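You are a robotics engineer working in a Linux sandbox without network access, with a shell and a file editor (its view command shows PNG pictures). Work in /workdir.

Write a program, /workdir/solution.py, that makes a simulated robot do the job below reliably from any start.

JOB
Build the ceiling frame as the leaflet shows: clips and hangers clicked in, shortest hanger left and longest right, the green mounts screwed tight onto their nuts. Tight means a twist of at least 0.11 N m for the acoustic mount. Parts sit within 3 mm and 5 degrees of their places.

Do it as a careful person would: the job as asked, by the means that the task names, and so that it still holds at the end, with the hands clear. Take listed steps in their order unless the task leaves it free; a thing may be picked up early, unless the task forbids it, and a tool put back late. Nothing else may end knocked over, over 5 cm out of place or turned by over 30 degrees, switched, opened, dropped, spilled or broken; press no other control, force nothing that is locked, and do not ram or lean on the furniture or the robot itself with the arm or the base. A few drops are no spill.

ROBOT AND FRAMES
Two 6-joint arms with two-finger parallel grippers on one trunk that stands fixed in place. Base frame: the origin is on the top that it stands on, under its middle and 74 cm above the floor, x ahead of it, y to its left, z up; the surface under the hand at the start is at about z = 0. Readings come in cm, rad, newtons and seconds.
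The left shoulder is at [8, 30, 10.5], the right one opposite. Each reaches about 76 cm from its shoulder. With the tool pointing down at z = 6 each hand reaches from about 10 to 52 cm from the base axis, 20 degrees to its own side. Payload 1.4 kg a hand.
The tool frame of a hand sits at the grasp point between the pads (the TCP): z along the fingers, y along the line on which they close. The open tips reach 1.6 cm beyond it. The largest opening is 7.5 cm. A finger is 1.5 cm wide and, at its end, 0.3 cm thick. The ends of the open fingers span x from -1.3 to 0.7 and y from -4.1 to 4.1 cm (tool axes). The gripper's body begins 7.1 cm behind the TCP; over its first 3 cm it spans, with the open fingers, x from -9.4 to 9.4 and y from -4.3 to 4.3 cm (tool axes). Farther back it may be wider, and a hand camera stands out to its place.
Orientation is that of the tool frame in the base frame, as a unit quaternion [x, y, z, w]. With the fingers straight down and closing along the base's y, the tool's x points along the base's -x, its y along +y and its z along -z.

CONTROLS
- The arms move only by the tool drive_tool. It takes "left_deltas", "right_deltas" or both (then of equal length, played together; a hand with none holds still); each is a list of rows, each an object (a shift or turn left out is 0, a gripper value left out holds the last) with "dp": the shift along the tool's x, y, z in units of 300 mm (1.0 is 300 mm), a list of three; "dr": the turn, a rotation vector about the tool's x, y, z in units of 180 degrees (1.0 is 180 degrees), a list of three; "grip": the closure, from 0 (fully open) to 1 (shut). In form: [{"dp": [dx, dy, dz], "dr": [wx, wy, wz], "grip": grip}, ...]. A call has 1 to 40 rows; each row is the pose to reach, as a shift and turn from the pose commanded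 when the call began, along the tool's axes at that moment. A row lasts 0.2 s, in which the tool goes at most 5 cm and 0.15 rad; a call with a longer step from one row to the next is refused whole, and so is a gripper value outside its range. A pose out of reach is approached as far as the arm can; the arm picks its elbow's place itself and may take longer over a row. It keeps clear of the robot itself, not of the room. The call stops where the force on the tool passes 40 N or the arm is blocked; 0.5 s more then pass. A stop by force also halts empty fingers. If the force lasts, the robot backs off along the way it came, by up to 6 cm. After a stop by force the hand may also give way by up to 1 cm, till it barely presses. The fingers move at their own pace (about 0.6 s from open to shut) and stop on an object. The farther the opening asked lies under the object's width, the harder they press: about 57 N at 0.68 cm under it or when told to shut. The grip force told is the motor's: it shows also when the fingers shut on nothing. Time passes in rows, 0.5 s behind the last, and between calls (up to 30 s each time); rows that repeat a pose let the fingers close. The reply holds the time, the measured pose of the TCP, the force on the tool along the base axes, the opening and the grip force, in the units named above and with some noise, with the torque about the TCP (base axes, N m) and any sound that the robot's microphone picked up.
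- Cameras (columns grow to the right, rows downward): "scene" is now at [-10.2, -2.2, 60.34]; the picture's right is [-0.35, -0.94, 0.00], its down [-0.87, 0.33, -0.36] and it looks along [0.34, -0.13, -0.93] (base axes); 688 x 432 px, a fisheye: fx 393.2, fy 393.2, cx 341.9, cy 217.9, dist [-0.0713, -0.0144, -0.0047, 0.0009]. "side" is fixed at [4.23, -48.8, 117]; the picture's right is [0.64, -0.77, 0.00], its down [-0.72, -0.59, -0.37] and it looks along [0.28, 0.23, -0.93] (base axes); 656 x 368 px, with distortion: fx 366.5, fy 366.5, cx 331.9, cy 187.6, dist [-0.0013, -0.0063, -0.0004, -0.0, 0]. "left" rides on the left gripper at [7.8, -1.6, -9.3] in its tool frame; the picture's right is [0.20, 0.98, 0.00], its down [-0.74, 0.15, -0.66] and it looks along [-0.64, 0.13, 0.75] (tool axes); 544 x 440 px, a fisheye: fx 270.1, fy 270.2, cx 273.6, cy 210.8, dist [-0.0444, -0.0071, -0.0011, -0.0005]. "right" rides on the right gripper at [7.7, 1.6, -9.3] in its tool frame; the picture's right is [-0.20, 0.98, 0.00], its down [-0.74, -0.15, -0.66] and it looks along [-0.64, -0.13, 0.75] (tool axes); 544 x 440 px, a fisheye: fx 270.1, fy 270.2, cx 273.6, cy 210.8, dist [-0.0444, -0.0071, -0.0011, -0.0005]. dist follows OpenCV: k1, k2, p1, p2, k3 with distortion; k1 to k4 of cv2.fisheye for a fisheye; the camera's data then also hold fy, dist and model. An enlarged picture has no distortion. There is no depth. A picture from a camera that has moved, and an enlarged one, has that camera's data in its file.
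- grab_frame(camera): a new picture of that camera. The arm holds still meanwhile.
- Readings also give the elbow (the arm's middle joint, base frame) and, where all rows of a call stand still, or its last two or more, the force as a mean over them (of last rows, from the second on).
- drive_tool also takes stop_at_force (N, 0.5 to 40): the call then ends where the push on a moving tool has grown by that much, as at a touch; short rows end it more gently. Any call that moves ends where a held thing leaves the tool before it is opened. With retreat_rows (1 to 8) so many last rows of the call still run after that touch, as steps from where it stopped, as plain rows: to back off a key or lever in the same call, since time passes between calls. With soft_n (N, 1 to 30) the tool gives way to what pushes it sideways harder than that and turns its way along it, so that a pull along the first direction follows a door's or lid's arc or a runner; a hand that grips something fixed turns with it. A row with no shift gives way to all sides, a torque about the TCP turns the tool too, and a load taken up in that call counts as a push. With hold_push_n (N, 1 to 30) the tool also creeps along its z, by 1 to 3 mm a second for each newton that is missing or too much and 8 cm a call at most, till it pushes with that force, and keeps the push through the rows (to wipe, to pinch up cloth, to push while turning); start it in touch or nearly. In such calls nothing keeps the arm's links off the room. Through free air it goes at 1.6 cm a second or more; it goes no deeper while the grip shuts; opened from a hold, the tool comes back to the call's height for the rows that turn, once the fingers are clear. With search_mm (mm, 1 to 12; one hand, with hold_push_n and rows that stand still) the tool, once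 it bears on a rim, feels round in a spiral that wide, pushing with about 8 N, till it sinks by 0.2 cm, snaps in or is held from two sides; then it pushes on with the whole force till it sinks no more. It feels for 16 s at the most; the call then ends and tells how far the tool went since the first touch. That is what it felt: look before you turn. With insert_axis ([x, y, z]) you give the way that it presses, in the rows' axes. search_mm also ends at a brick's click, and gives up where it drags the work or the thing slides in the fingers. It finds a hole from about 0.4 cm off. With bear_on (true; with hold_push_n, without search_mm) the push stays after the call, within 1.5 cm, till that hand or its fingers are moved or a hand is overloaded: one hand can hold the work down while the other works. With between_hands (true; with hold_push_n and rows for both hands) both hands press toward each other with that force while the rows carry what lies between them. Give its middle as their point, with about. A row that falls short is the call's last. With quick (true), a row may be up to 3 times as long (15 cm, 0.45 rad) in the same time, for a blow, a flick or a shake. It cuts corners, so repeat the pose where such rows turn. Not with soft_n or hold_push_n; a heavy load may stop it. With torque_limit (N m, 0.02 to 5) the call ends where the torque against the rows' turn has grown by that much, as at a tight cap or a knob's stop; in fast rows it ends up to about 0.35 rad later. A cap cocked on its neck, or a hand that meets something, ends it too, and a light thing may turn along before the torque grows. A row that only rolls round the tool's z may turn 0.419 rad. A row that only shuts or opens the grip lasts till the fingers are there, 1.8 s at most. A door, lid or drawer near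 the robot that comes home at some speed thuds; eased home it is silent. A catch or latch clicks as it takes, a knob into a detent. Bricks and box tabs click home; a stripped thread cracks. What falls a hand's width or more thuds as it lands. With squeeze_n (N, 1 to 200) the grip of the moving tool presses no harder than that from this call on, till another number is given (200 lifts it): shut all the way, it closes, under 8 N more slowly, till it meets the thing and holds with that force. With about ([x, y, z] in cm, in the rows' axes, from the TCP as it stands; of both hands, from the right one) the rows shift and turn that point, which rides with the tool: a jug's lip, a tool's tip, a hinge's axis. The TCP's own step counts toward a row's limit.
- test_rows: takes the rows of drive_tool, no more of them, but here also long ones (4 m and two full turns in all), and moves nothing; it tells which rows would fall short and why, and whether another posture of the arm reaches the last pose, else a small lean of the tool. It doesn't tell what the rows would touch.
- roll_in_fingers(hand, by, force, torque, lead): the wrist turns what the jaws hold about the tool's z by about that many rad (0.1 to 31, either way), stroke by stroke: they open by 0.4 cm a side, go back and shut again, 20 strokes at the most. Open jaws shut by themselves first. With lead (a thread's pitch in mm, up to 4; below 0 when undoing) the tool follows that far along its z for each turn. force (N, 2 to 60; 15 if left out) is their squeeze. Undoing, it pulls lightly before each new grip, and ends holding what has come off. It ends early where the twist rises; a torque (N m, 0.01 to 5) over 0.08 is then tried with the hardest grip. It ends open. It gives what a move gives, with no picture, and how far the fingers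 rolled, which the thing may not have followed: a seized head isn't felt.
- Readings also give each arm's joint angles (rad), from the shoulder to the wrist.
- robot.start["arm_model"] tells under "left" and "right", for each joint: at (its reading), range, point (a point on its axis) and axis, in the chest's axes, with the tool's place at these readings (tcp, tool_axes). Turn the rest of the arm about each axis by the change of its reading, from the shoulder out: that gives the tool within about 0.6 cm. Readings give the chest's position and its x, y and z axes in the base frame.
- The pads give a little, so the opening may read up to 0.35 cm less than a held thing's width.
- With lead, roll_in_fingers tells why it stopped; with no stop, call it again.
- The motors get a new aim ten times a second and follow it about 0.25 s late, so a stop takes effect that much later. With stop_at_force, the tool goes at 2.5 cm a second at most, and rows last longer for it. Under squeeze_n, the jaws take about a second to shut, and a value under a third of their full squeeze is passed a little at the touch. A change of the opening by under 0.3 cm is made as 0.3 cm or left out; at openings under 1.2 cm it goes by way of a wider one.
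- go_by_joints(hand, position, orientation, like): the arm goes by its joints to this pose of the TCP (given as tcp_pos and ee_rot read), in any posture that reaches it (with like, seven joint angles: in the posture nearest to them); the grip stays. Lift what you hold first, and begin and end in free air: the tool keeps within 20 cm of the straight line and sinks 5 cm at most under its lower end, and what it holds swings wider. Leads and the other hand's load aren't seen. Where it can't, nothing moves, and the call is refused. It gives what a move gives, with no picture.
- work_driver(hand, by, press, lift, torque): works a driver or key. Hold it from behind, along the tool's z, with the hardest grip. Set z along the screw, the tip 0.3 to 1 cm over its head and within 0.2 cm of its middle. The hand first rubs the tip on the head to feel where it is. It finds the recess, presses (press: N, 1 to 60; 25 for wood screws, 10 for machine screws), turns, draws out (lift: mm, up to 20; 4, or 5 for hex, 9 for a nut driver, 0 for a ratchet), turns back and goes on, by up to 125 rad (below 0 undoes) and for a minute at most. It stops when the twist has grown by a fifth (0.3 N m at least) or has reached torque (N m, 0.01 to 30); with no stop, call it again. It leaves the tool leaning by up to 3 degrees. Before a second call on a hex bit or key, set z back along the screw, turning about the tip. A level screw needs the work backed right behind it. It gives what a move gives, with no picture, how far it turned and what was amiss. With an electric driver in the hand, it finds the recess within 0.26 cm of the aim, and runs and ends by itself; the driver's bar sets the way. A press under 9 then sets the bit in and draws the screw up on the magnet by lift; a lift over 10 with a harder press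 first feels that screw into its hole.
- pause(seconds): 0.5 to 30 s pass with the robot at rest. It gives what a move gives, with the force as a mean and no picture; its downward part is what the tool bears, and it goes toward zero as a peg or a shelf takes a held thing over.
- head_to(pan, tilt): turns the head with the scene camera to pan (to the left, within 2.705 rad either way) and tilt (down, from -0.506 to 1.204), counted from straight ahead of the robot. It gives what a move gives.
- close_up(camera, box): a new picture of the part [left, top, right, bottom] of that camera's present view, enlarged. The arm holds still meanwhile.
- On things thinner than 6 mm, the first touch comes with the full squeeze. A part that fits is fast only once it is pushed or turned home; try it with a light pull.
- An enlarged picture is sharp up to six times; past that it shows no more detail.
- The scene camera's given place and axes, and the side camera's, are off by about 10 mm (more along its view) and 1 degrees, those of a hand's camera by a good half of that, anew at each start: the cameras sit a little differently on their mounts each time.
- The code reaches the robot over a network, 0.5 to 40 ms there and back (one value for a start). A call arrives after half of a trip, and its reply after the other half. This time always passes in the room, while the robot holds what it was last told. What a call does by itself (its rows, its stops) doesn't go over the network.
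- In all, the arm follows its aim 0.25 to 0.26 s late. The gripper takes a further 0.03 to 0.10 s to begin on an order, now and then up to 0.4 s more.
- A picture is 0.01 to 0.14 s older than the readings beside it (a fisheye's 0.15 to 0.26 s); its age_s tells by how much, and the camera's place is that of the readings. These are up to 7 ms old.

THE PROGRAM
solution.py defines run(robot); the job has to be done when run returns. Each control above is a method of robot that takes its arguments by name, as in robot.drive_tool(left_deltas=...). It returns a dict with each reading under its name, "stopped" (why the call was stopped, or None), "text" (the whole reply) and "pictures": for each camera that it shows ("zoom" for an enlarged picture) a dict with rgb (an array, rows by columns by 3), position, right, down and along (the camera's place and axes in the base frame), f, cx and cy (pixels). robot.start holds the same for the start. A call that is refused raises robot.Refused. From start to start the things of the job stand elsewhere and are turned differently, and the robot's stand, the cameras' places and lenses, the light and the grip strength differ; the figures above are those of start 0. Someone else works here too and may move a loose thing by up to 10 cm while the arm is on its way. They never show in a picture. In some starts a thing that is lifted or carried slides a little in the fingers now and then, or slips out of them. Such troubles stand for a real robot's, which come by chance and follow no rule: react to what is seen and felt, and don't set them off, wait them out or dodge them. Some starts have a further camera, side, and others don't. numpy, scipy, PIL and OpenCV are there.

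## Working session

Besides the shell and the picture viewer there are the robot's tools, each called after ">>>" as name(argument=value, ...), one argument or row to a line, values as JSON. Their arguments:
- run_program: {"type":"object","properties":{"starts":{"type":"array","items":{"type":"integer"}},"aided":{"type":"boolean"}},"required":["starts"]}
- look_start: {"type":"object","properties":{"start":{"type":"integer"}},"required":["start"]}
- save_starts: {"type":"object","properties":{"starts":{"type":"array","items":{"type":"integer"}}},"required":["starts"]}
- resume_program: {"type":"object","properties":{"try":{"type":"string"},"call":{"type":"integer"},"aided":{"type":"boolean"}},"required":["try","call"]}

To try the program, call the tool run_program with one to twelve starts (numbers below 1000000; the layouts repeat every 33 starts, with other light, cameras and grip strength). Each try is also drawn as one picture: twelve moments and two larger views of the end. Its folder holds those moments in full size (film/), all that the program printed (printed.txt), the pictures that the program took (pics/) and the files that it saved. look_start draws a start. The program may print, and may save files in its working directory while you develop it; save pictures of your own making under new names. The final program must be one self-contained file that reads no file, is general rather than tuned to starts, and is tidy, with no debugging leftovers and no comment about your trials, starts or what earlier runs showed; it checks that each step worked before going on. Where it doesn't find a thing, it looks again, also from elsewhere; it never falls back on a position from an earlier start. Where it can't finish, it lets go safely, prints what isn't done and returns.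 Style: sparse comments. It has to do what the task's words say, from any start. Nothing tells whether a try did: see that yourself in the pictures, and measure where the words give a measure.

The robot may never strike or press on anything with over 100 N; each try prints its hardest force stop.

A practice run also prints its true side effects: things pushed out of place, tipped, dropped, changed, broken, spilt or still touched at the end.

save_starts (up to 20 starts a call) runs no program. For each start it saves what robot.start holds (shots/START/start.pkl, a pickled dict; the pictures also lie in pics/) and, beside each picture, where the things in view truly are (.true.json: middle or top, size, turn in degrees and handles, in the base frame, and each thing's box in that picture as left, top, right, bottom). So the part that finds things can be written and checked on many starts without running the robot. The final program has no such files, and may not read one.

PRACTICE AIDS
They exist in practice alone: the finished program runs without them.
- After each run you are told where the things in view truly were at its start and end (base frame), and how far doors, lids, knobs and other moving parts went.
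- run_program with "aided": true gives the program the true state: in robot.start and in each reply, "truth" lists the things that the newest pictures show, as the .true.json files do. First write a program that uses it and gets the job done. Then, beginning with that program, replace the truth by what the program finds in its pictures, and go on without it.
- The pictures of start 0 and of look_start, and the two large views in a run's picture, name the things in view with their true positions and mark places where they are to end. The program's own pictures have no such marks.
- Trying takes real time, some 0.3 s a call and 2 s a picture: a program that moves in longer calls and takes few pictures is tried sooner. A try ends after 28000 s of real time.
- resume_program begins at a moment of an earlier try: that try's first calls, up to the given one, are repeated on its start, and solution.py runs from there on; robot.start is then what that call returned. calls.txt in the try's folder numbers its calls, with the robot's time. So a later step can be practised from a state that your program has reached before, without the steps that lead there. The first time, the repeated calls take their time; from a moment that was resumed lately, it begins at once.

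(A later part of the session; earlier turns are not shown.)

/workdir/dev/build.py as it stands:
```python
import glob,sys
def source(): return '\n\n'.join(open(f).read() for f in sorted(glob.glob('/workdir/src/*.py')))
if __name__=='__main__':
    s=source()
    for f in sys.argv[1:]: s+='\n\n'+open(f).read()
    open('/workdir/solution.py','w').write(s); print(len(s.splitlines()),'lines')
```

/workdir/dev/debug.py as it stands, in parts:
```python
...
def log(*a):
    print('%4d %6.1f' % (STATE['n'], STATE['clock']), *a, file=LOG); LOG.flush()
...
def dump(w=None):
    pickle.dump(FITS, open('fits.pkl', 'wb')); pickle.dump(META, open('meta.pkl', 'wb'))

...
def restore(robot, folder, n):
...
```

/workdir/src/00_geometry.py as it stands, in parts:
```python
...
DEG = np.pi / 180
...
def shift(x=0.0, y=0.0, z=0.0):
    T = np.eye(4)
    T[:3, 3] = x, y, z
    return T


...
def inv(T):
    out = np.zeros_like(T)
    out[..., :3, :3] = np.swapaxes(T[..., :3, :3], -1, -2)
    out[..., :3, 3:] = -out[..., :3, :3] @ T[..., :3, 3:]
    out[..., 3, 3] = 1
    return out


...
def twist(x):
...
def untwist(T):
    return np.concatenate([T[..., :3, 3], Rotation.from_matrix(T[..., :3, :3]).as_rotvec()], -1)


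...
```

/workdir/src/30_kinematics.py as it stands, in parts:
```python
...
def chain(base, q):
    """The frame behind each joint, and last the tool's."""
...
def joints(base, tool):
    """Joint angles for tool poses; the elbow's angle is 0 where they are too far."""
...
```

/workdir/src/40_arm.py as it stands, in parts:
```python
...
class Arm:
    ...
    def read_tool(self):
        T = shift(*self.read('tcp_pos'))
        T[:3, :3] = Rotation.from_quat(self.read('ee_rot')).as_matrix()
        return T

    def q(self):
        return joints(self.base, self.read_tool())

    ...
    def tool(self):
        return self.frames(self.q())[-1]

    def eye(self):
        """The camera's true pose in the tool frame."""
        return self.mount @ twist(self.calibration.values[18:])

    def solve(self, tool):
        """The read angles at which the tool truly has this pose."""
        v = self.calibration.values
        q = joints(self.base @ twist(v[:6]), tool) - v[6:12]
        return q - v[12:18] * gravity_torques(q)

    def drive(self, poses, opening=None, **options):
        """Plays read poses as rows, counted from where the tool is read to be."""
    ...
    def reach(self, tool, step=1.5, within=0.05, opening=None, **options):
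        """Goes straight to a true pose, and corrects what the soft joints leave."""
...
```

View /workdir/out/m.png

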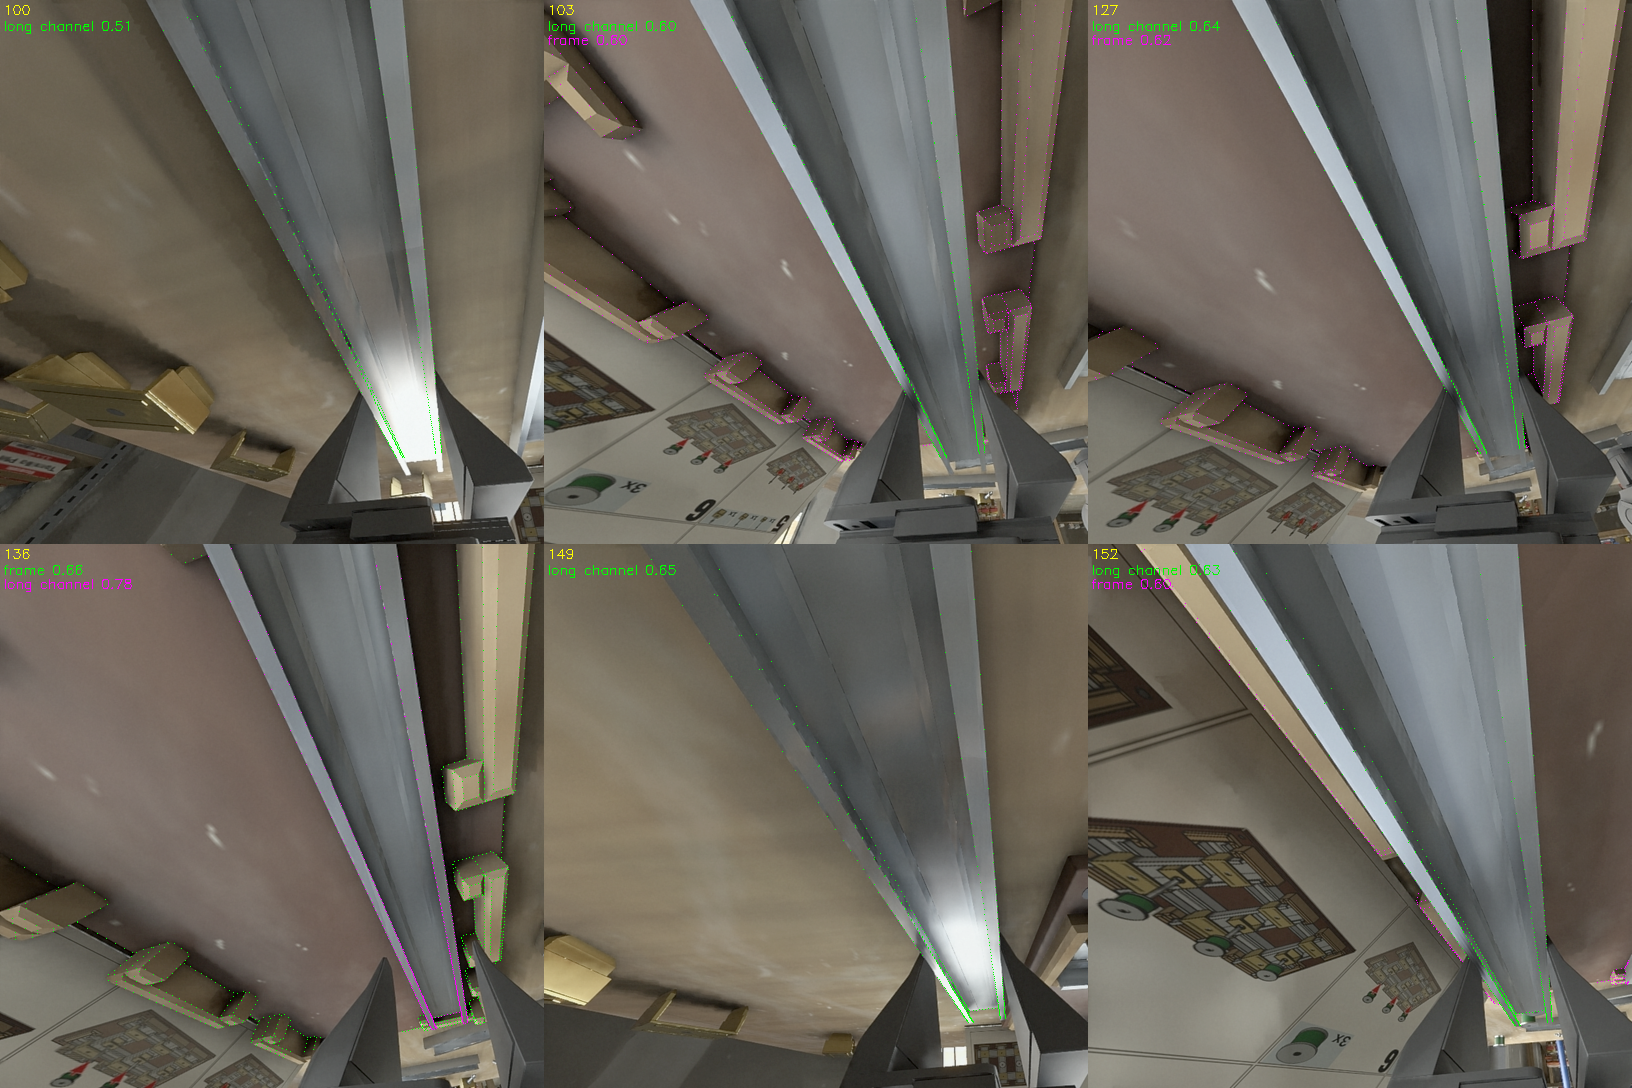

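```bash
cd /workdir && cat > exp/t3.py <<'E'
def run(robot):
    try:
        w,_=restore(robot,'012_start2',137); arm=w.arms[1]; R=[]
        def step(d,rows=1,r=(0,0,0)):
            T=arm.read_tool(); q0=arm.q()
            G=shift(*d)@T@twist([0,0,0,*r]); dq=joints(arm.base,G)-q0
            arm.drive(np.array([G]*rows)); 
            log('STEP',np.array(d)*10,'got',(arm.read_tool()-T)[:3,3]*10,'dq cmd',dq*1000,'got',(arm.q()-q0)*1000)
        arm.reach(shift(3,0,1)@arm.tool(),within=1)
        for i in range(4): step((0,0,0))
        for ax in np.eye(3):
            for i in range(6): step(ax*.05)
            for i in range(8): step(-ax*.05)
        for i in range(3): step((0,0,0),4)
        for s in (.2,-.2,.2,-.2,.5,-.5): step((s,0,0),3)
        for s in (.2,-.2,.2,-.2,.5,-.5): step((0,s,0),3)
    except Exception: traceback.print_exc(file=sys.stdout)
    dump()
E
python3 dev/build.py dev/debug.py exp/t3.py
```

```text
1420 lines
```

>>> resume_program(
  try="012_start2",
  call=137,
)

```text
start 2: the program ran to its end; ended at 219 s after 63 calls; force stops 0; side effects: none; picture: runs/013_start2/film.png
truly, at the start (base frame, cm): long channel middle [28.2, -24.1, 0.9], turned 9.0 degrees; long channel middle [29.7, -34.3, 0.9], turned -2.0 degrees; short channel middle [14.1, -6.1, 0.9], turned 82.0 degrees; short channel middle [22.3, 21.0, 0.9], turned 12.0 degrees; short channel middle [36.6, 36.2, 0.9], turned -4.0 degrees; saddle clip middle [16.6, -49.6, 1.6], turned -125.0 degrees; saddle clip middle [22.9, -58.5, 1.6], turned -149.0 degrees; saddle clip middle [34.9, -50.6, 1.6], turned 21.0 degrees; saddle clip middle [25.0, -50.0, 1.6], turned -116.0 degrees; saddle clip middle [51.0, -37.6, 1.6], turned -80.0 degrees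; saddle clip middle [53.4, -47.1, 1.6], turned 157.0 degrees; short hanger middle [38.0, 47.2, 1.3], turned -28.0 degrees; medium hanger middle [27.9, 50.5, 1.3], turned -110.0 degrees; long hanger middle [18.1, 45.4, 1.0], turned -52.0 degrees; acoustic mount middle [44.0, 20.5, 1.5], turned 54.0 degrees; acoustic mount middle [46.3, 28.3, 1.5], turned -105.0 degrees
truly, at the end (base frame, cm): long channel middle [28.2, -24.1, 0.9], turned 9.0 degrees; long channel middle [28.8, -2.0, 2.1], turned 90.0 degrees; short channel middle [14.1, -6.1, 0.9], turned 82.0 degrees; short channel middle [22.3, 21.0, 0.9], turned 12.0 degrees; short channel middle [36.6, 36.2, 0.9], turned -4.0 degrees; saddle clip middle [16.6, -49.6, 1.6], turned -125.0 degrees; saddle clip middle [22.9, -58.5, 1.6], turned -149.0 degrees; saddle clip middle [34.9, -50.6, 1.6], turned 21.0 degrees; saddle clip middle [25.0, -50.0, 1.6], turned -116.0 degrees; saddle clip middle [51.0, -37.6, 1.6], turned -80.0 degrees; saddle clip middle [53.4, -47.1, 1.6], turned 157.0 degrees; short hanger middle [38.0, 47.2, 1.3], turned -28.0 degrees; medium hanger middle [27.9, 50.5, 1.3], turned -110.0 degrees; long hanger middle [18.1, 45.4, 1.0], turned -52.0 degrees; acoustic mount middle [44.0, 20.5, 1.5], turned 54.0 degrees; acoustic mount middle [46.3, 28.3, 1.5], turned -105.0 degrees
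```

```bash
cd /workdir && grep STEP runs/013_start2/log.txt | cut -c18-200
```

```text
[0 0 0] got [1.  0.1 0.8] dq cmd [0. 0. 0. 0. 0. 0.] got [-1.58 -0.94 -2.18 -0.62  0.15 -1.22]
[0 0 0] got [0. 0. 0.] dq cmd [0. 0. 0. 0. 0. 0.] got [0. 0. 0. 0. 0. 0.]
[0 0 0] got [0. 0. 0.] dq cmd [0. 0. 0. 0. 0. 0.] got [0. 0. 0. 0. 0. 0.]
[0 0 0] got [0. 0. 0.] dq cmd [0. 0. 0. 0. 0. 0.] got [0. 0. 0. 0. 0. 0.]
[0.5 0.  0. ] got [ 0.9  0.2 -0.2] dq cmd [-0.9   1.54 -2.35  0.99 -0.02 -0.91] got [-1.29  5.53 -7.44  4.2  -0.12 -1.52]
[0.5 0.  0. ] got [0. 0. 0.] dq cmd [-0.89  1.55 -2.37  1.   -0.02 -0.91] got [ 0.02 -2.12  3.03 -2.94  0.09  0.22]
[0.5 0.  0. ] got [ 1.2 -0.9  0.9] dq cmd [-0.89  1.55 -2.37  1.   -0.02 -0.91] got [-3.46  2.94 -7.89  7.95 -0.19 -6.6 ]
[0.5 0.  0. ] got [ 0.5  0.1 -0.5] dq cmd [-0.89  1.56 -2.39  1.01 -0.02 -0.91] got [-0.95  4.12 -4.08  1.89 -0.06  1.71]
[0.5 0.  0. ] got [0. 0. 0.] dq cmd [-0.89  1.56 -2.4   1.02 -0.02 -0.9 ] got [0. 0. 0. 0. 0. 0.]
[0.5 0.  0. ] got [ 1.1  0.2 -0.3] dq cmd [-0.89  1.56 -2.4   1.02 -0.02 -0.9 ] got [-1.59  1.94 -2.01 -1.64  0.05 -1.43]
[-0.5 -0.  -0. ] got [0. 0. 0.] dq cmd [ 0.88 -1.56  2.4  -1.02  0.02  0.9 ] got [0. 0. 0. 0. 0. 0.]
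[-0.5 -0.  -0. ] got [-0.3  0.3  0. ] dq cmd [ 0.88 -1.56  2.4  -1.02  0.02  0.9 ] got [ 1.25 -0.11  0.13  0.01 -0.01 -1.6 ]
[-0.5 -0.  -0. ] got [0. 0. 0.] dq cmd [ 0.89 -1.56  2.4  -1.01  0.02  0.9 ] got [0. 0. 0. 0. 0. 0.]
[-0.5 -0.  -0. ] got [-1.2 -0.3 -1. ] dq cmd [ 0.89 -1.56  2.4  -1.01  0.02  0.9 ] got [ 1.59 -0.31  4.89 -0.84 -0.12  1.22]
[-0.5 -0.  -0. ] got [-0.1  0.   0. ] dq cmd [ 0.89 -1.55  2.39 -1.01  0.01  0.91] got [ 0.18 -0.31  0.48 -0.2   0.    0.18]
[-0.5 -0.  -0. ] got [-0.6  0.3 -0.6] dq cmd [ 0.89 -1.55  2.39 -1.01  0.01  0.91] got [ 1.72  1.2   0.74 -0.11  0.07  0.1 ]
[-0.5 -0.  -0. ] got [ 0.1 -0.3 -0.3] dq cmd [ 0.89 -1.55  2.38 -1.01  0.01  0.91] got [-0.68 -0.57  2.07 -1.36 -0.01 -0.7 ]
[-0.5 -0.  -0. ] got [-0.2  0.2  0. ] dq cmd [ 0.89 -1.55  2.38 -1.01  0.01  0.91] got [ 0.69 -0.01  0.02 -0.14  0.01  0.71]
[0.  0.5 0. ] got [0. 0. 0.] dq cmd [ 0.84  1.53 -2.35  0.65  0.01  0.86] got [-0.82 -0.03  0.06  0.05 -2.   -0.82]
[0.  0.5 0. ] got [-0.4  0.3  0. ] dq cmd [ 0.84  1.53 -2.35  0.65  0.01  0.86] got [ 1.22 -0.33  0.5  -0.42  0.02  1.24]
[0.  0.5 0. ] got [ 0.   0.  -0.1] dq cmd [ 0.84  1.53 -2.35  0.65  0.01  0.86] got [ 0.    0.01  0.38 -0.39  0.    0.  ]
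[0.  0.5 0. ] got [ 0.1  0.1 -0.1] dq cmd [ 0.84  1.53 -2.35  0.65  0.01  0.86] got [-0.01  0.63 -0.57 -0.06 -0.   -0.01]
[0.  0.5 0. ] got [0.  0.  0.1] dq cmd [ 0.84  1.53 -2.35  0.65  0.01  0.86] got [ 0.82  0.02 -0.44  0.34  2.    0.82]
[0.  0.5 0. ] got [0.  0.1 0. ] dq cmd [ 0.84  1.53 -2.35  0.66  0.01  0.85] got [ 0.17  0.31 -0.47  0.13  0.    0.17]
[-0.  -0.5 -0. ] got [0. 0. 0.] dq cmd [-0.84 -1.53  2.35 -0.65 -0.01 -0.86] got [0. 0. 0. 0. 0. 0.]
[-0.  -0.5 -0. ] got [0. 0. 0.] dq cmd [-0.84 -1.53  2.35 -0.65 -0.01 -0.86] got [0. 0. 0. 0. 0. 0.]
[-0.  -0.5 -0. ] got [0.  0.  0.1] dq cmd [-0.84 -1.53  2.35 -0.65 -0.01 -0.86] got [ 0.   -0.01 -0.38  0.39  0.    0.  ]
[-0.  -0.5 -0. ] got [ 0.2 -0.2 -0.1] dq cmd [-0.84 -1.53  2.35 -0.65 -0.01 -0.86] got [-0.69  0.02  0.37 -0.25 -0.01 -0.71]
[-0.  -0.5 -0. ] got [ 0.4 -0.4  0.3] dq cmd [-0.84 -1.53  2.35 -0.65 -0.01 -0.86] got [-1.53 -2.1   1.83 -1.6  -0.07  0.09]
[-0.  -0.5 -0. ] got [-0.2  0.2 -0.2] dq cmd [-0.84 -1.52  2.34 -0.65 -0.01 -0.86] got [ 0.67  2.14 -2.26  2.02 -0.07  0.49]
[-0.  -0.5 -0. ] got [-0.4 -0.8  0.1] dq cmd [-0.84 -1.53  2.34 -0.65 -0.01 -0.86] got [-0.64 -3.69  5.27 -1.46 -0.01 -0.65]
[-0.  -0.5 -0. ] got [ 0.  -0.1 -0.1] dq cmd [-0.84 -1.52  2.33 -0.64 -0.01 -0.86] got [-0.17 -0.29  0.85 -0.52 -0.   -0.17]
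[0.  0.  0.5] got [0. 0. 0.] dq cmd [ 0.   -0.06 -1.9   1.95  0.    0.  ] got [0. 0. 0. 0. 0. 0.]
[0.  0.  0.5] got [-0.1  0.   0. ] dq cmd [ 0.   -0.06 -1.9   1.95  0.    0.  ] got [ 0.16  1.81 -2.55  2.73 -0.08 -0.03]
[0.  0.  0.5] got [-0.3 -0.4  0.1] dq cmd [ 0.   -0.05 -1.9   1.95  0.    0.  ] got [-0.16 -0.04 -0.11  2.2  -0.08 -0.36]
[0.  0.  0.5] got [0.  0.1 0.4] dq cmd [ 0.   -0.05 -1.9   1.95  0.    0.  ] got [ 0.17  0.26 -1.99  1.69  0.    0.17]
[0.  0.  0.5] got [-0.1 -0.1  0. ] dq cmd [ 0.   -0.05 -1.91  1.96  0.    0.  ] got [ 0.01 -0.62  0.94 -0.33  0.    0.01]
[0.  0.  0.5] got [-0.5 -0.7  0.2] dq cmd [ 0.   -0.05 -1.9   1.96  0.    0.  ] got [-0.31 -1.58  1.87  1.8  -0.08 -0.51]
[-0.  -0.  -0.5] got [ 0.   0.2 -0.1] dq cmd [ 0.    0.06  1.9  -1.95  0.    0.  ] got [ 0.34  0.62 -0.55 -0.13  0.    0.34]
[-0.  -0.  -0.5] got [ 0.3 -0.3  0. ] dq cmd [ 0.    0.06  1.9  -1.95  0.    0.  ] got [-1.26  0.1  -0.12 -0.01  0.    1.59]
[-0.  -0.  -0.5] got [ 0.   0.4 -0.1] dq cmd [ 0.    0.06  1.9  -1.95  0.    0.  ] got [ 0.89  1.14 -1.39  0.36 -0.01 -1.96]
[-0.  -0.  -0.5] got [0. 0. 0.] dq cmd [ 0.    0.06  1.9  -1.95  0.    0.  ] got [0. 0. 0. 0. 0. 0.]
[-0.  -0.  -0.5] got [ 0.5  0.7 -0.1] dq cmd [ 0.    0.06  1.9  -1.95  0.    0.  ] got [ 0.32 -0.56  0.77 -4.34  0.16  0.73]
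[-0.  -0.  -0.5] got [0. 0. 0.] dq cmd [ 0.    0.06  1.9  -1.95  0.    0.  ] got [0. 0. 0. 0. 0. 0.]
[-0.  -0.  -0.5] got [0. 0. 0.] dq cmd [ 0.    0.06  1.9  -1.95  0.    0.  ] got [0. 0. 0. 0. 0. 0.]
[-0.  -0.  -0.5] got [-0.3 -0.2 -1.3] dq cmd [ 0.    0.06  1.9  -1.95  0.    0.  ] got [ 0.2  -1.38  7.27 -5.93  0.    0.2 ]
[0 0 0] got [-0.2 -0.2 -0.5] dq cmd [0. 0. 0. 0. 0. 0.] got [ 0.02 -1.15  3.75 -2.6   0.    0.02]
[0 0 0] got [0. 0. 0.] dq cmd [0. 0. 0. 0. 0. 0.] got [0. 0. 0. 0. 0. 0.]
[0 0 0] got [0. 0. 0.] dq cmd [0. 0. 0. 0. 0. 0.] got [0. 0. 0. 0. 0. 0.]
[2. 0. 0.] got [ 1.  -0.2  1. ] dq cmd [-3.55  6.19 -9.51  4.03 -0.04 -3.62] got [-2.32  0.32 -4.65  2.49  0.07  0.71]
[-2.  0.  0.] got [-0.3  0.2  0. ] dq cmd [ 3.57 -6.16  9.44 -3.98  0.05  3.64] got [ 1.09 -0.41  0.59 -0.12 -0.01 -1.76]
[2. 0. 0.] got [ 0.4 -0.3  0. ] dq cmd [-3.55  6.21 -9.54  4.04 -0.05 -3.62] got [-1.43  0.41 -0.6   0.19  0.    1.41]
[-2.  0.  0.] got [-0.8  1.  -0.2] dq cmd [ 3.57 -6.17  9.44 -3.98  0.05  3.64] got [ 3.49  0.46  0.03 -0.76  0.15 -0.76]
[5. 0. 0.] got [ 2.5 -0.2  1.1] dq cmd [ -8.84  15.6  -24.05  10.2   -0.11  -9.01] got [-4.91  2.81 -9.12  3.08 -0.05 -3.16]
[-5.  0.  0.] got [-1.8  0.1 -1.6] dq cmd [  8.93 -15.42  23.59  -9.94   0.16   9.1 ] got [ 3.5  -0.89  8.15 -3.75  0.03  1.72]
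[0. 2. 0.] got [-0.4  0.3  0. ] dq cmd [ 3.36  6.1  -9.38  2.61  0.05  3.42] got [ 1.22 -0.32  0.5  -0.42  0.02  1.24]
[ 0. -2.  0.] got [ 0.9 -0.7  0.1] dq cmd [-3.38 -6.05  9.27 -2.55 -0.04 -3.44] got [-3.16  0.77 -1.53  0.95 -0.15  1.1 ]
[0. 2. 0.] got [-0.9  1.   0. ] dq cmd [ 3.37  6.09 -9.37  2.61  0.05  3.43] got [ 3.5   0.17 -0.29 -0.29  0.03  0.7 ]
[ 0. -2.  0.] got [-0.1 -0.9 -0.5] dq cmd [-3.38 -6.06  9.29 -2.56 -0.05 -3.44] got [-1.34 -2.97  6.54 -3.31 -0.02 -1.36]
[0. 5. 0.] got [0.3 3.1 2.5] dq cmd [  8.36  15.3  -23.57   6.6    0.12   8.52] got [  4.71   5.85 -19.35   8.51   0.24   5.2 ]
[ 0. -5.  0.] got [-0.3 -2.3 -2. ] dq cmd [ -8.43 -15.21  23.29  -6.41  -0.15  -8.6 ] got [-4.42 -1.32 10.7  -2.78 -2.28 -2.21]
```

```bash
cd /workdir && cat > exp/t3.py <<'E'
def run(robot):
    try:
        w,_=restore(robot,'012_start2',137); arm=w.arms[1]; rnd=np.random.default_rng(1)
        def settle(tool,amp,tail):
            goal=arm.solve(tool); up=arm.solve(shift(z=0.6)@tool)-goal
            back=np.where(up<-.002,-1,1)*np.maximum(abs(up),amp)
            arm.drive(chain(arm.base,goal+np.outer(tail,back))[-1])
        def err(tool): return (arm.tool()-tool)[:3,3]*10, untwist(inv(tool)@arm.tool())[3:]/DEG
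        T0=shift(5,0,2)@arm.tool()
        for amp,tail in ((.02,[1,1,.3,0,0]),(.03,[1,1,.5,.15,0,0,0])):
          for i in range(5):
            T=shift(*rnd.uniform(-.4,.4,3))@T0@twist([0,0,0,*rnd.uniform(-.015,.015,3)])
            if i==0: arm.reach(T,within=2)
            for k in range(2): settle(T,amp,tail); log('ERR',amp,i,k,*err(T))
            w.link('pause',seconds=.5); log('ERR   paused',*err(T))
            if i%2==0:
                D=shift(z=-2)@T; arm.drive(chain(arm.base,np.array([arm.solve(shift(z=z)@T) for z in (-.7,-1.4,-1.85,-2,-2)]))[-1]); log('ERR   down',*err(D))
                arm.reach(T,within=1)
    except Exception: traceback.print_exc(file=sys.stdout)
    dump()
E
python3 dev/build.py dev/debug.py exp/t3.py
```

```text
1422 lines
```

>>> resume_program(
  try="012_start2",
  call=137,
)

```text
start 2: the program ran to its end; ended at 228 s after 44 calls; force stops 0; side effects: none; picture: runs/014_start2/film.png
truly, at the start (base frame, cm): long channel middle [28.2, -24.1, 0.9], turned 9.0 degrees; long channel middle [29.7, -34.3, 0.9], turned -2.0 degrees; short channel middle [14.1, -6.1, 0.9], turned 82.0 degrees; short channel middle [22.3, 21.0, 0.9], turned 12.0 degrees; short channel middle [36.6, 36.2, 0.9], turned -4.0 degrees; saddle clip middle [16.6, -49.6, 1.6], turned -125.0 degrees; saddle clip middle [22.9, -58.5, 1.6], turned -149.0 degrees; saddle clip middle [34.9, -50.6, 1.6], turned 21.0 degrees; saddle clip middle [25.0, -50.0, 1.6], turned -116.0 degrees; saddle clip middle [51.0, -37.6, 1.6], turned -80.0 degrees; saddle clip middle [53.4, -47.1, 1.6], turned 157.0 degrees; short hanger middle [38.0, 47.2, 1.3], turned -28.0 degrees; medium hanger middle [27.9, 50.5, 1.3], turned -110.0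 degrees; long hanger middle [18.1, 45.4, 1.0], turned -52.0 degrees; acoustic mount middle [44.0, 20.5, 1.5], turned 54.0 degrees; acoustic mount middle [46.3, 28.3, 1.5], turned -105.0 degrees
truly, at the end (base frame, cm): long channel middle [28.2, -24.1, 0.9], turned 9.0 degrees; long channel middle [28.8, -2.0, 2.1], turned 90.0 degrees; short channel middle [14.1, -6.1, 0.9], turned 82.0 degrees; short channel middle [22.3, 21.0, 0.9], turned 12.0 degrees; short channel middle [36.6, 36.2, 0.9], turned -4.0 degrees; saddle clip middle [16.6, -49.6, 1.6], turned -125.0 degrees; saddle clip middle [22.9, -58.5, 1.6], turned -149.0 degrees; saddle clip middle [34.9, -50.6, 1.6], turned 21.0 degrees; saddle clip middle [25.0, -50.0, 1.6], turned -116.0 degrees; saddle clip middle [51.0, -37.6, 1.6], turned -80.0 degrees; saddle clip middle [53.4, -47.1, 1.6], turned 157.0 degrees; short hanger middle [38.0, 47.2, 1.3], turned -28.0 degrees; medium hanger middle [27.9, 50.5, 1.3], turned -110.0 degrees; long hanger middle [18.1, 45.4, 1.0], turned -52.0 degrees; acoustic mount middle [44.0, 20.5, 1.5], turned 54.0 degrees; acoustic mount middle [46.3, 28.3, 1.5], turned -105.0 degrees
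```

```bash
cd /workdir && grep ERR runs/014_start2/log.txt | cut -c12-200
```

```text
 ERR 0.02 0 0 [ 0.67 -0.93 -3.79] [-0.18  0.32  0.09]
 ERR 0.02 0 1 [-0.31  1.16  1.12] [0.07 0.07 0.23]
 ERR   paused [-0.32  1.16  1.22] [0.07 0.07 0.23]
 ERR   down [ 0.64 -0.82 -0.34] [ 0.11  0.02 -0.26]
 ERR 0.02 1 0 [0.39 1.75 3.8 ] [ 0.13 -0.25  0.13]
 ERR 0.02 1 1 [-0.11  0.47 -1.65] [-0.27  0.15  0.17]
 ERR   paused [-0.12  0.47 -1.64] [-0.19  0.23  0.17]
 ERR 0.02 2 0 [-0.1  -0.21 -0.11] [ 0.17 -0.16  0.03]
 ERR 0.02 2 1 [ 0.6  -0.31  0.57] [-0.   -0.15 -0.12]
 ERR   paused [ 0.6  -0.31  0.55] [-0.16 -0.14 -0.11]
 ERR   down [ 0.03 -0.38  0.75] [-0.16 -0.15 -0.11]
 ERR 0.02 3 0 [-0.41  1.23  2.06] [0.4  0.28 0.15]
 ERR 0.02 3 1 [-0.14 -0.6  -1.18] [-0.08  0.13  0.25]
 ERR   paused [-0.14 -0.6  -1.18] [-0.08  0.13  0.25]
 ERR 0.02 4 0 [ 0.54  0.18 -0.99] [-0.04 -0.15 -0.1 ]
 ERR 0.02 4 1 [-0.76 -0.02 -0.1 ] [-0.14 -0.05 -0.41]
 ERR   paused [-0.66 -0.12  0.  ] [-0.14 -0.05 -0.41]
 ERR   down [0.5  1.   3.23] [ 0.12 -0.32 -0.12]
 ERR 0.03 0 0 [ 0.13 -0.68  0.17] [0.11 0.48 0.17]
 ERR 0.03 0 1 [-0.17  0.8   0.12] [-0.3   0.09  0.17]
 ERR   paused [-0.17  0.8   0.12] [-0.3   0.09  0.17]
 ERR   down [0.54 0.62 0.67] [ 0.01 -0.08  0.07]
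 ERR 0.03 1 0 [0.32 0.92 2.99] [0.11 0.19 0.18]
 ERR 0.03 1 1 [ 1.17 -0.7  -0.17] [ 0.18 -0.02 -0.09]
 ERR   paused [ 1.17 -0.8  -0.17] [ 0.18 -0.02 -0.09]
 ERR 0.03 2 0 [-0.29  0.44 -1.22] [-0.04  0.14 -0.11]
 ERR 0.03 2 1 [-0.41  0.03  0.47] [-0.12  0.06 -0.11]
 ERR   paused [-0.4  -0.07  0.47] [-0.12  0.06 -0.11]
 ERR   down [ 1.27 -0.08  2.36] [ 0.35 -0.57 -0.25]
 ERR 0.03 3 0 [-1.16  0.63 -2.42] [-0.3   0.95  0.38]
 ERR 0.03 3 1 [ 0.47 -0.05  1.69] [ 0.13 -0.15 -0.11]
 ERR   paused [ 0.47 -0.05  1.69] [ 0.13 -0.15 -0.11]
 ERR 0.03 4 0 [ 0.52 -0.9  -0.56] [-0.01 -0.01  0.12]
 ERR 0.03 4 1 [-0.69  0.52 -0.46] [ 0.06  0.09 -0.12]
 ERR   paused [-0.69  0.42 -0.46] [ 0.06  0.09 -0.12]
 ERR   down [ 0.42 -0.49  2.33] [-0.2  -0.3  -0.21]
```

```bash
cd /workdir && cat > exp/t3.py <<'E'
def run(robot):
    try:
        w,_=restore(robot,'012_start2',137); arm=w.arms[1]; rnd=np.random.default_rng(1)
        T0=shift(5,0,2)@arm.tool(); arm.reach(T0,within=2)
        R=arm.read_tool(); q0=arm.q(); up=joints(arm.base,shift(z=.6)@R)-q0; sg=np.where(up<-.002,-1,1)
        def play(Q):
            steps=untwist(inv(R)@chain(arm.base,q0+Q)[-1])
            w.link('drive_tool',right_deltas=[{'dp':(x[:3]/30).tolist(),'dr':(x[3:]/np.pi).tolist()} for x in steps])
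        def kick():
            play(np.array([rnd.normal(size=6)*.02]*2+[np.zeros(6)]*2))
        def rep(name,Q,n=5):
            for i in range(n):
                kick(); play(Q); log('ERR',name,(arm.read_tool()-R)[:3,3]*10,(arm.q()-q0)*1000)
        rep('kick',np.zeros((1,6)))
        rep('side',np.outer([1,1,.5,.15,0,0,0],sg*.03))
        rep('slow',np.outer([1,1,.8,.6,.45,.3,.2,.1,.05,0,0,0],sg*.03))
        a=np.linspace(.022,.002,10)*(-1)**np.arange(10)
        rep('dither2',np.outer(np.r_[np.repeat(a,2),0],sg))
        a=np.linspace(.035,.003,14)*(-1)**np.arange(14)
        rep('dither1',np.outer(np.r_[a,0],sg))
    except Exception: traceback.print_exc(file=sys.stdout)
    dump()
E
python3 dev/build.py dev/debug.py exp/t3.py
```

```text
1424 lines
```

>>> resume_program(
  try="012_start2",
  call=137,
)

```text
start 2: the program ran to its end; ended at 271 s after 52 calls; force stops 0; side effects: none; picture: runs/015_start2/film.png
truly, at the start (base frame, cm): long channel middle [28.2, -24.1, 0.9], turned 9.0 degrees; long channel middle [29.7, -34.3, 0.9], turned -2.0 degrees; short channel middle [14.1, -6.1, 0.9], turned 82.0 degrees; short channel middle [22.3, 21.0, 0.9], turned 12.0 degrees; short channel middle [36.6, 36.2, 0.9], turned -4.0 degrees; saddle clip middle [16.6, -49.6, 1.6], turned -125.0 degrees; saddle clip middle [22.9, -58.5, 1.6], turned -149.0 degrees; saddle clip middle [34.9, -50.6, 1.6], turned 21.0 degrees; saddle clip middle [25.0, -50.0, 1.6], turned -116.0 degrees; saddle clip middle [51.0, -37.6, 1.6], turned -80.0 degrees; saddle clip middle [53.4, -47.1, 1.6], turned 157.0 degrees; short hanger middle [38.0, 47.2, 1.3], turned -28.0 degrees; medium hanger middle [27.9, 50.5, 1.3], turned -110.0 degrees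; long hanger middle [18.1, 45.4, 1.0], turned -52.0 degrees; acoustic mount middle [44.0, 20.5, 1.5], turned 54.0 degrees; acoustic mount middle [46.3, 28.3, 1.5], turned -105.0 degrees
truly, at the end (base frame, cm): long channel middle [28.2, -24.1, 0.9], turned 9.0 degrees; long channel middle [28.8, -2.0, 2.1], turned 90.0 degrees; short channel middle [14.1, -6.1, 0.9], turned 82.0 degrees; short channel middle [22.3, 21.0, 0.9], turned 12.0 degrees; short channel middle [36.6, 36.2, 0.9], turned -4.0 degrees; saddle clip middle [16.6, -49.6, 1.6], turned -125.0 degrees; saddle clip middle [22.9, -58.5, 1.6], turned -149.0 degrees; saddle clip middle [34.9, -50.6, 1.6], turned 21.0 degrees; saddle clip middle [25.0, -50.0, 1.6], turned -116.0 degrees; saddle clip middle [51.0, -37.6, 1.6], turned -80.0 degrees; saddle clip middle [53.4, -47.1, 1.6], turned 157.0 degrees; short hanger middle [38.0, 47.2, 1.3], turned -28.0 degrees; medium hanger middle [27.9, 50.5, 1.3], turned -110.0 degrees; long hanger middle [18.1, 45.4, 1.0], turned -52.0 degrees; acoustic mount middle [44.0, 20.5, 1.5], turned 54.0 degrees; acoustic mount middle [46.3, 28.3, 1.5], turned -105.0 degrees
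```

```bash
cd /workdir && grep ERR runs/015_start2/log.txt | cut -c12-200
```

```text
 ERR kick [ 0.3  0.9 -6.3] [ 0.08 18.83 -3.28 -1.65 -2.08  1.55]
 ERR kick [ 0.4 -0.4 -4.6] [-3.27 17.77 -8.01  6.55 -4.07  0.8 ]
 ERR kick [ 2.2  0.  -2.7] [-5.44 11.86 -7.62  0.6  -4.04 -3.05]
 ERR kick [ 2.2 -0.3 -2.2] [-4.02  8.83 -4.97 -1.99  2.14  5.71]
 ERR kick [2.7 0.3 2.2] [ -5.05   6.67 -19.72   9.57  -1.87  -0.45]
 ERR side [ 0.7  1.1 -2.9] [  0.54  19.25 -17.72  10.26  -0.07   2.22]
 ERR side [ 0.1  1.  -4.1] [  1.53  18.8  -12.     6.96   0.05   1.58]
 ERR side [-0.2  0.9 -2.6] [  4.29  15.3  -12.67   8.75   5.9    3.16]
 ERR side [ 0.2  1.1 -2.2] [  2.17  19.95 -21.39  14.95   1.9    3.68]
 ERR side [ 0.   1.1 -3.3] [  1.93  23.56 -22.31  16.64  -0.12   0.17]
 ERR slow [ 1.   1.8 -2.9] [  2.2   17.81 -15.94   5.84   1.95   1.43]
 ERR slow [-0.2  1.2 -3. ] [  2.74  16.5  -12.89   7.34   2.07   8.74]
 ERR slow [ 0.7  1.6 -2.7] [  1.31  14.02 -10.85   2.25   0.13   5.02]
 ERR slow [ 0.1  1.  -2.2] [  0.94  12.55 -10.2    4.74  -0.01   8.76]
 ERR slow [ 0.3  0.7 -2.8] [ -0.26  18.92 -17.32  12.36  -2.08   1.21]
 ERR dither2 [ 0.2  1.  -0.1] [ -0.43   8.69 -12.88   8.02  -3.99   2.06]
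 ERR dither2 [ 1.   1.5 -1.2] [ -0.72  10.42 -11.54   3.26  -4.    -0.91]
 ERR dither2 [0.7 1.3 0.4] [ -1.56   9.29 -16.02   8.75  -5.98   1.12]
 ERR dither2 [ 1.1  1.4 -0.5] [ -1.07   8.32 -11.19   3.06  -3.99  -1.06]
 ERR dither2 [-0.5  1.8 -0.1] [  1.71  10.99 -16.35  11.36  -6.01  -1.7 ]
 ERR dither1 [ 0.7  0.9 -1.3] [ -2.01  12.07 -13.29   7.68  -6.02  -2.63]
 ERR dither1 [ 1.2  1.7 -1.4] [ -0.72  11.72 -12.82   3.24  -4.    -0.91]
 ERR dither1 [ 0.9  0.9 -0.4] [ -1.57   8.34 -11.4    5.38  -4.01  -1.77]
 ERR dither1 [ 0.5  1.3 -0.8] [  0.59  12.71 -16.34   9.58  -2.03   0.01]
 ERR dither1 [ 0.9  1.3 -1.1] [ -1.09  11.86 -13.96   6.07  -4.     1.39]
```

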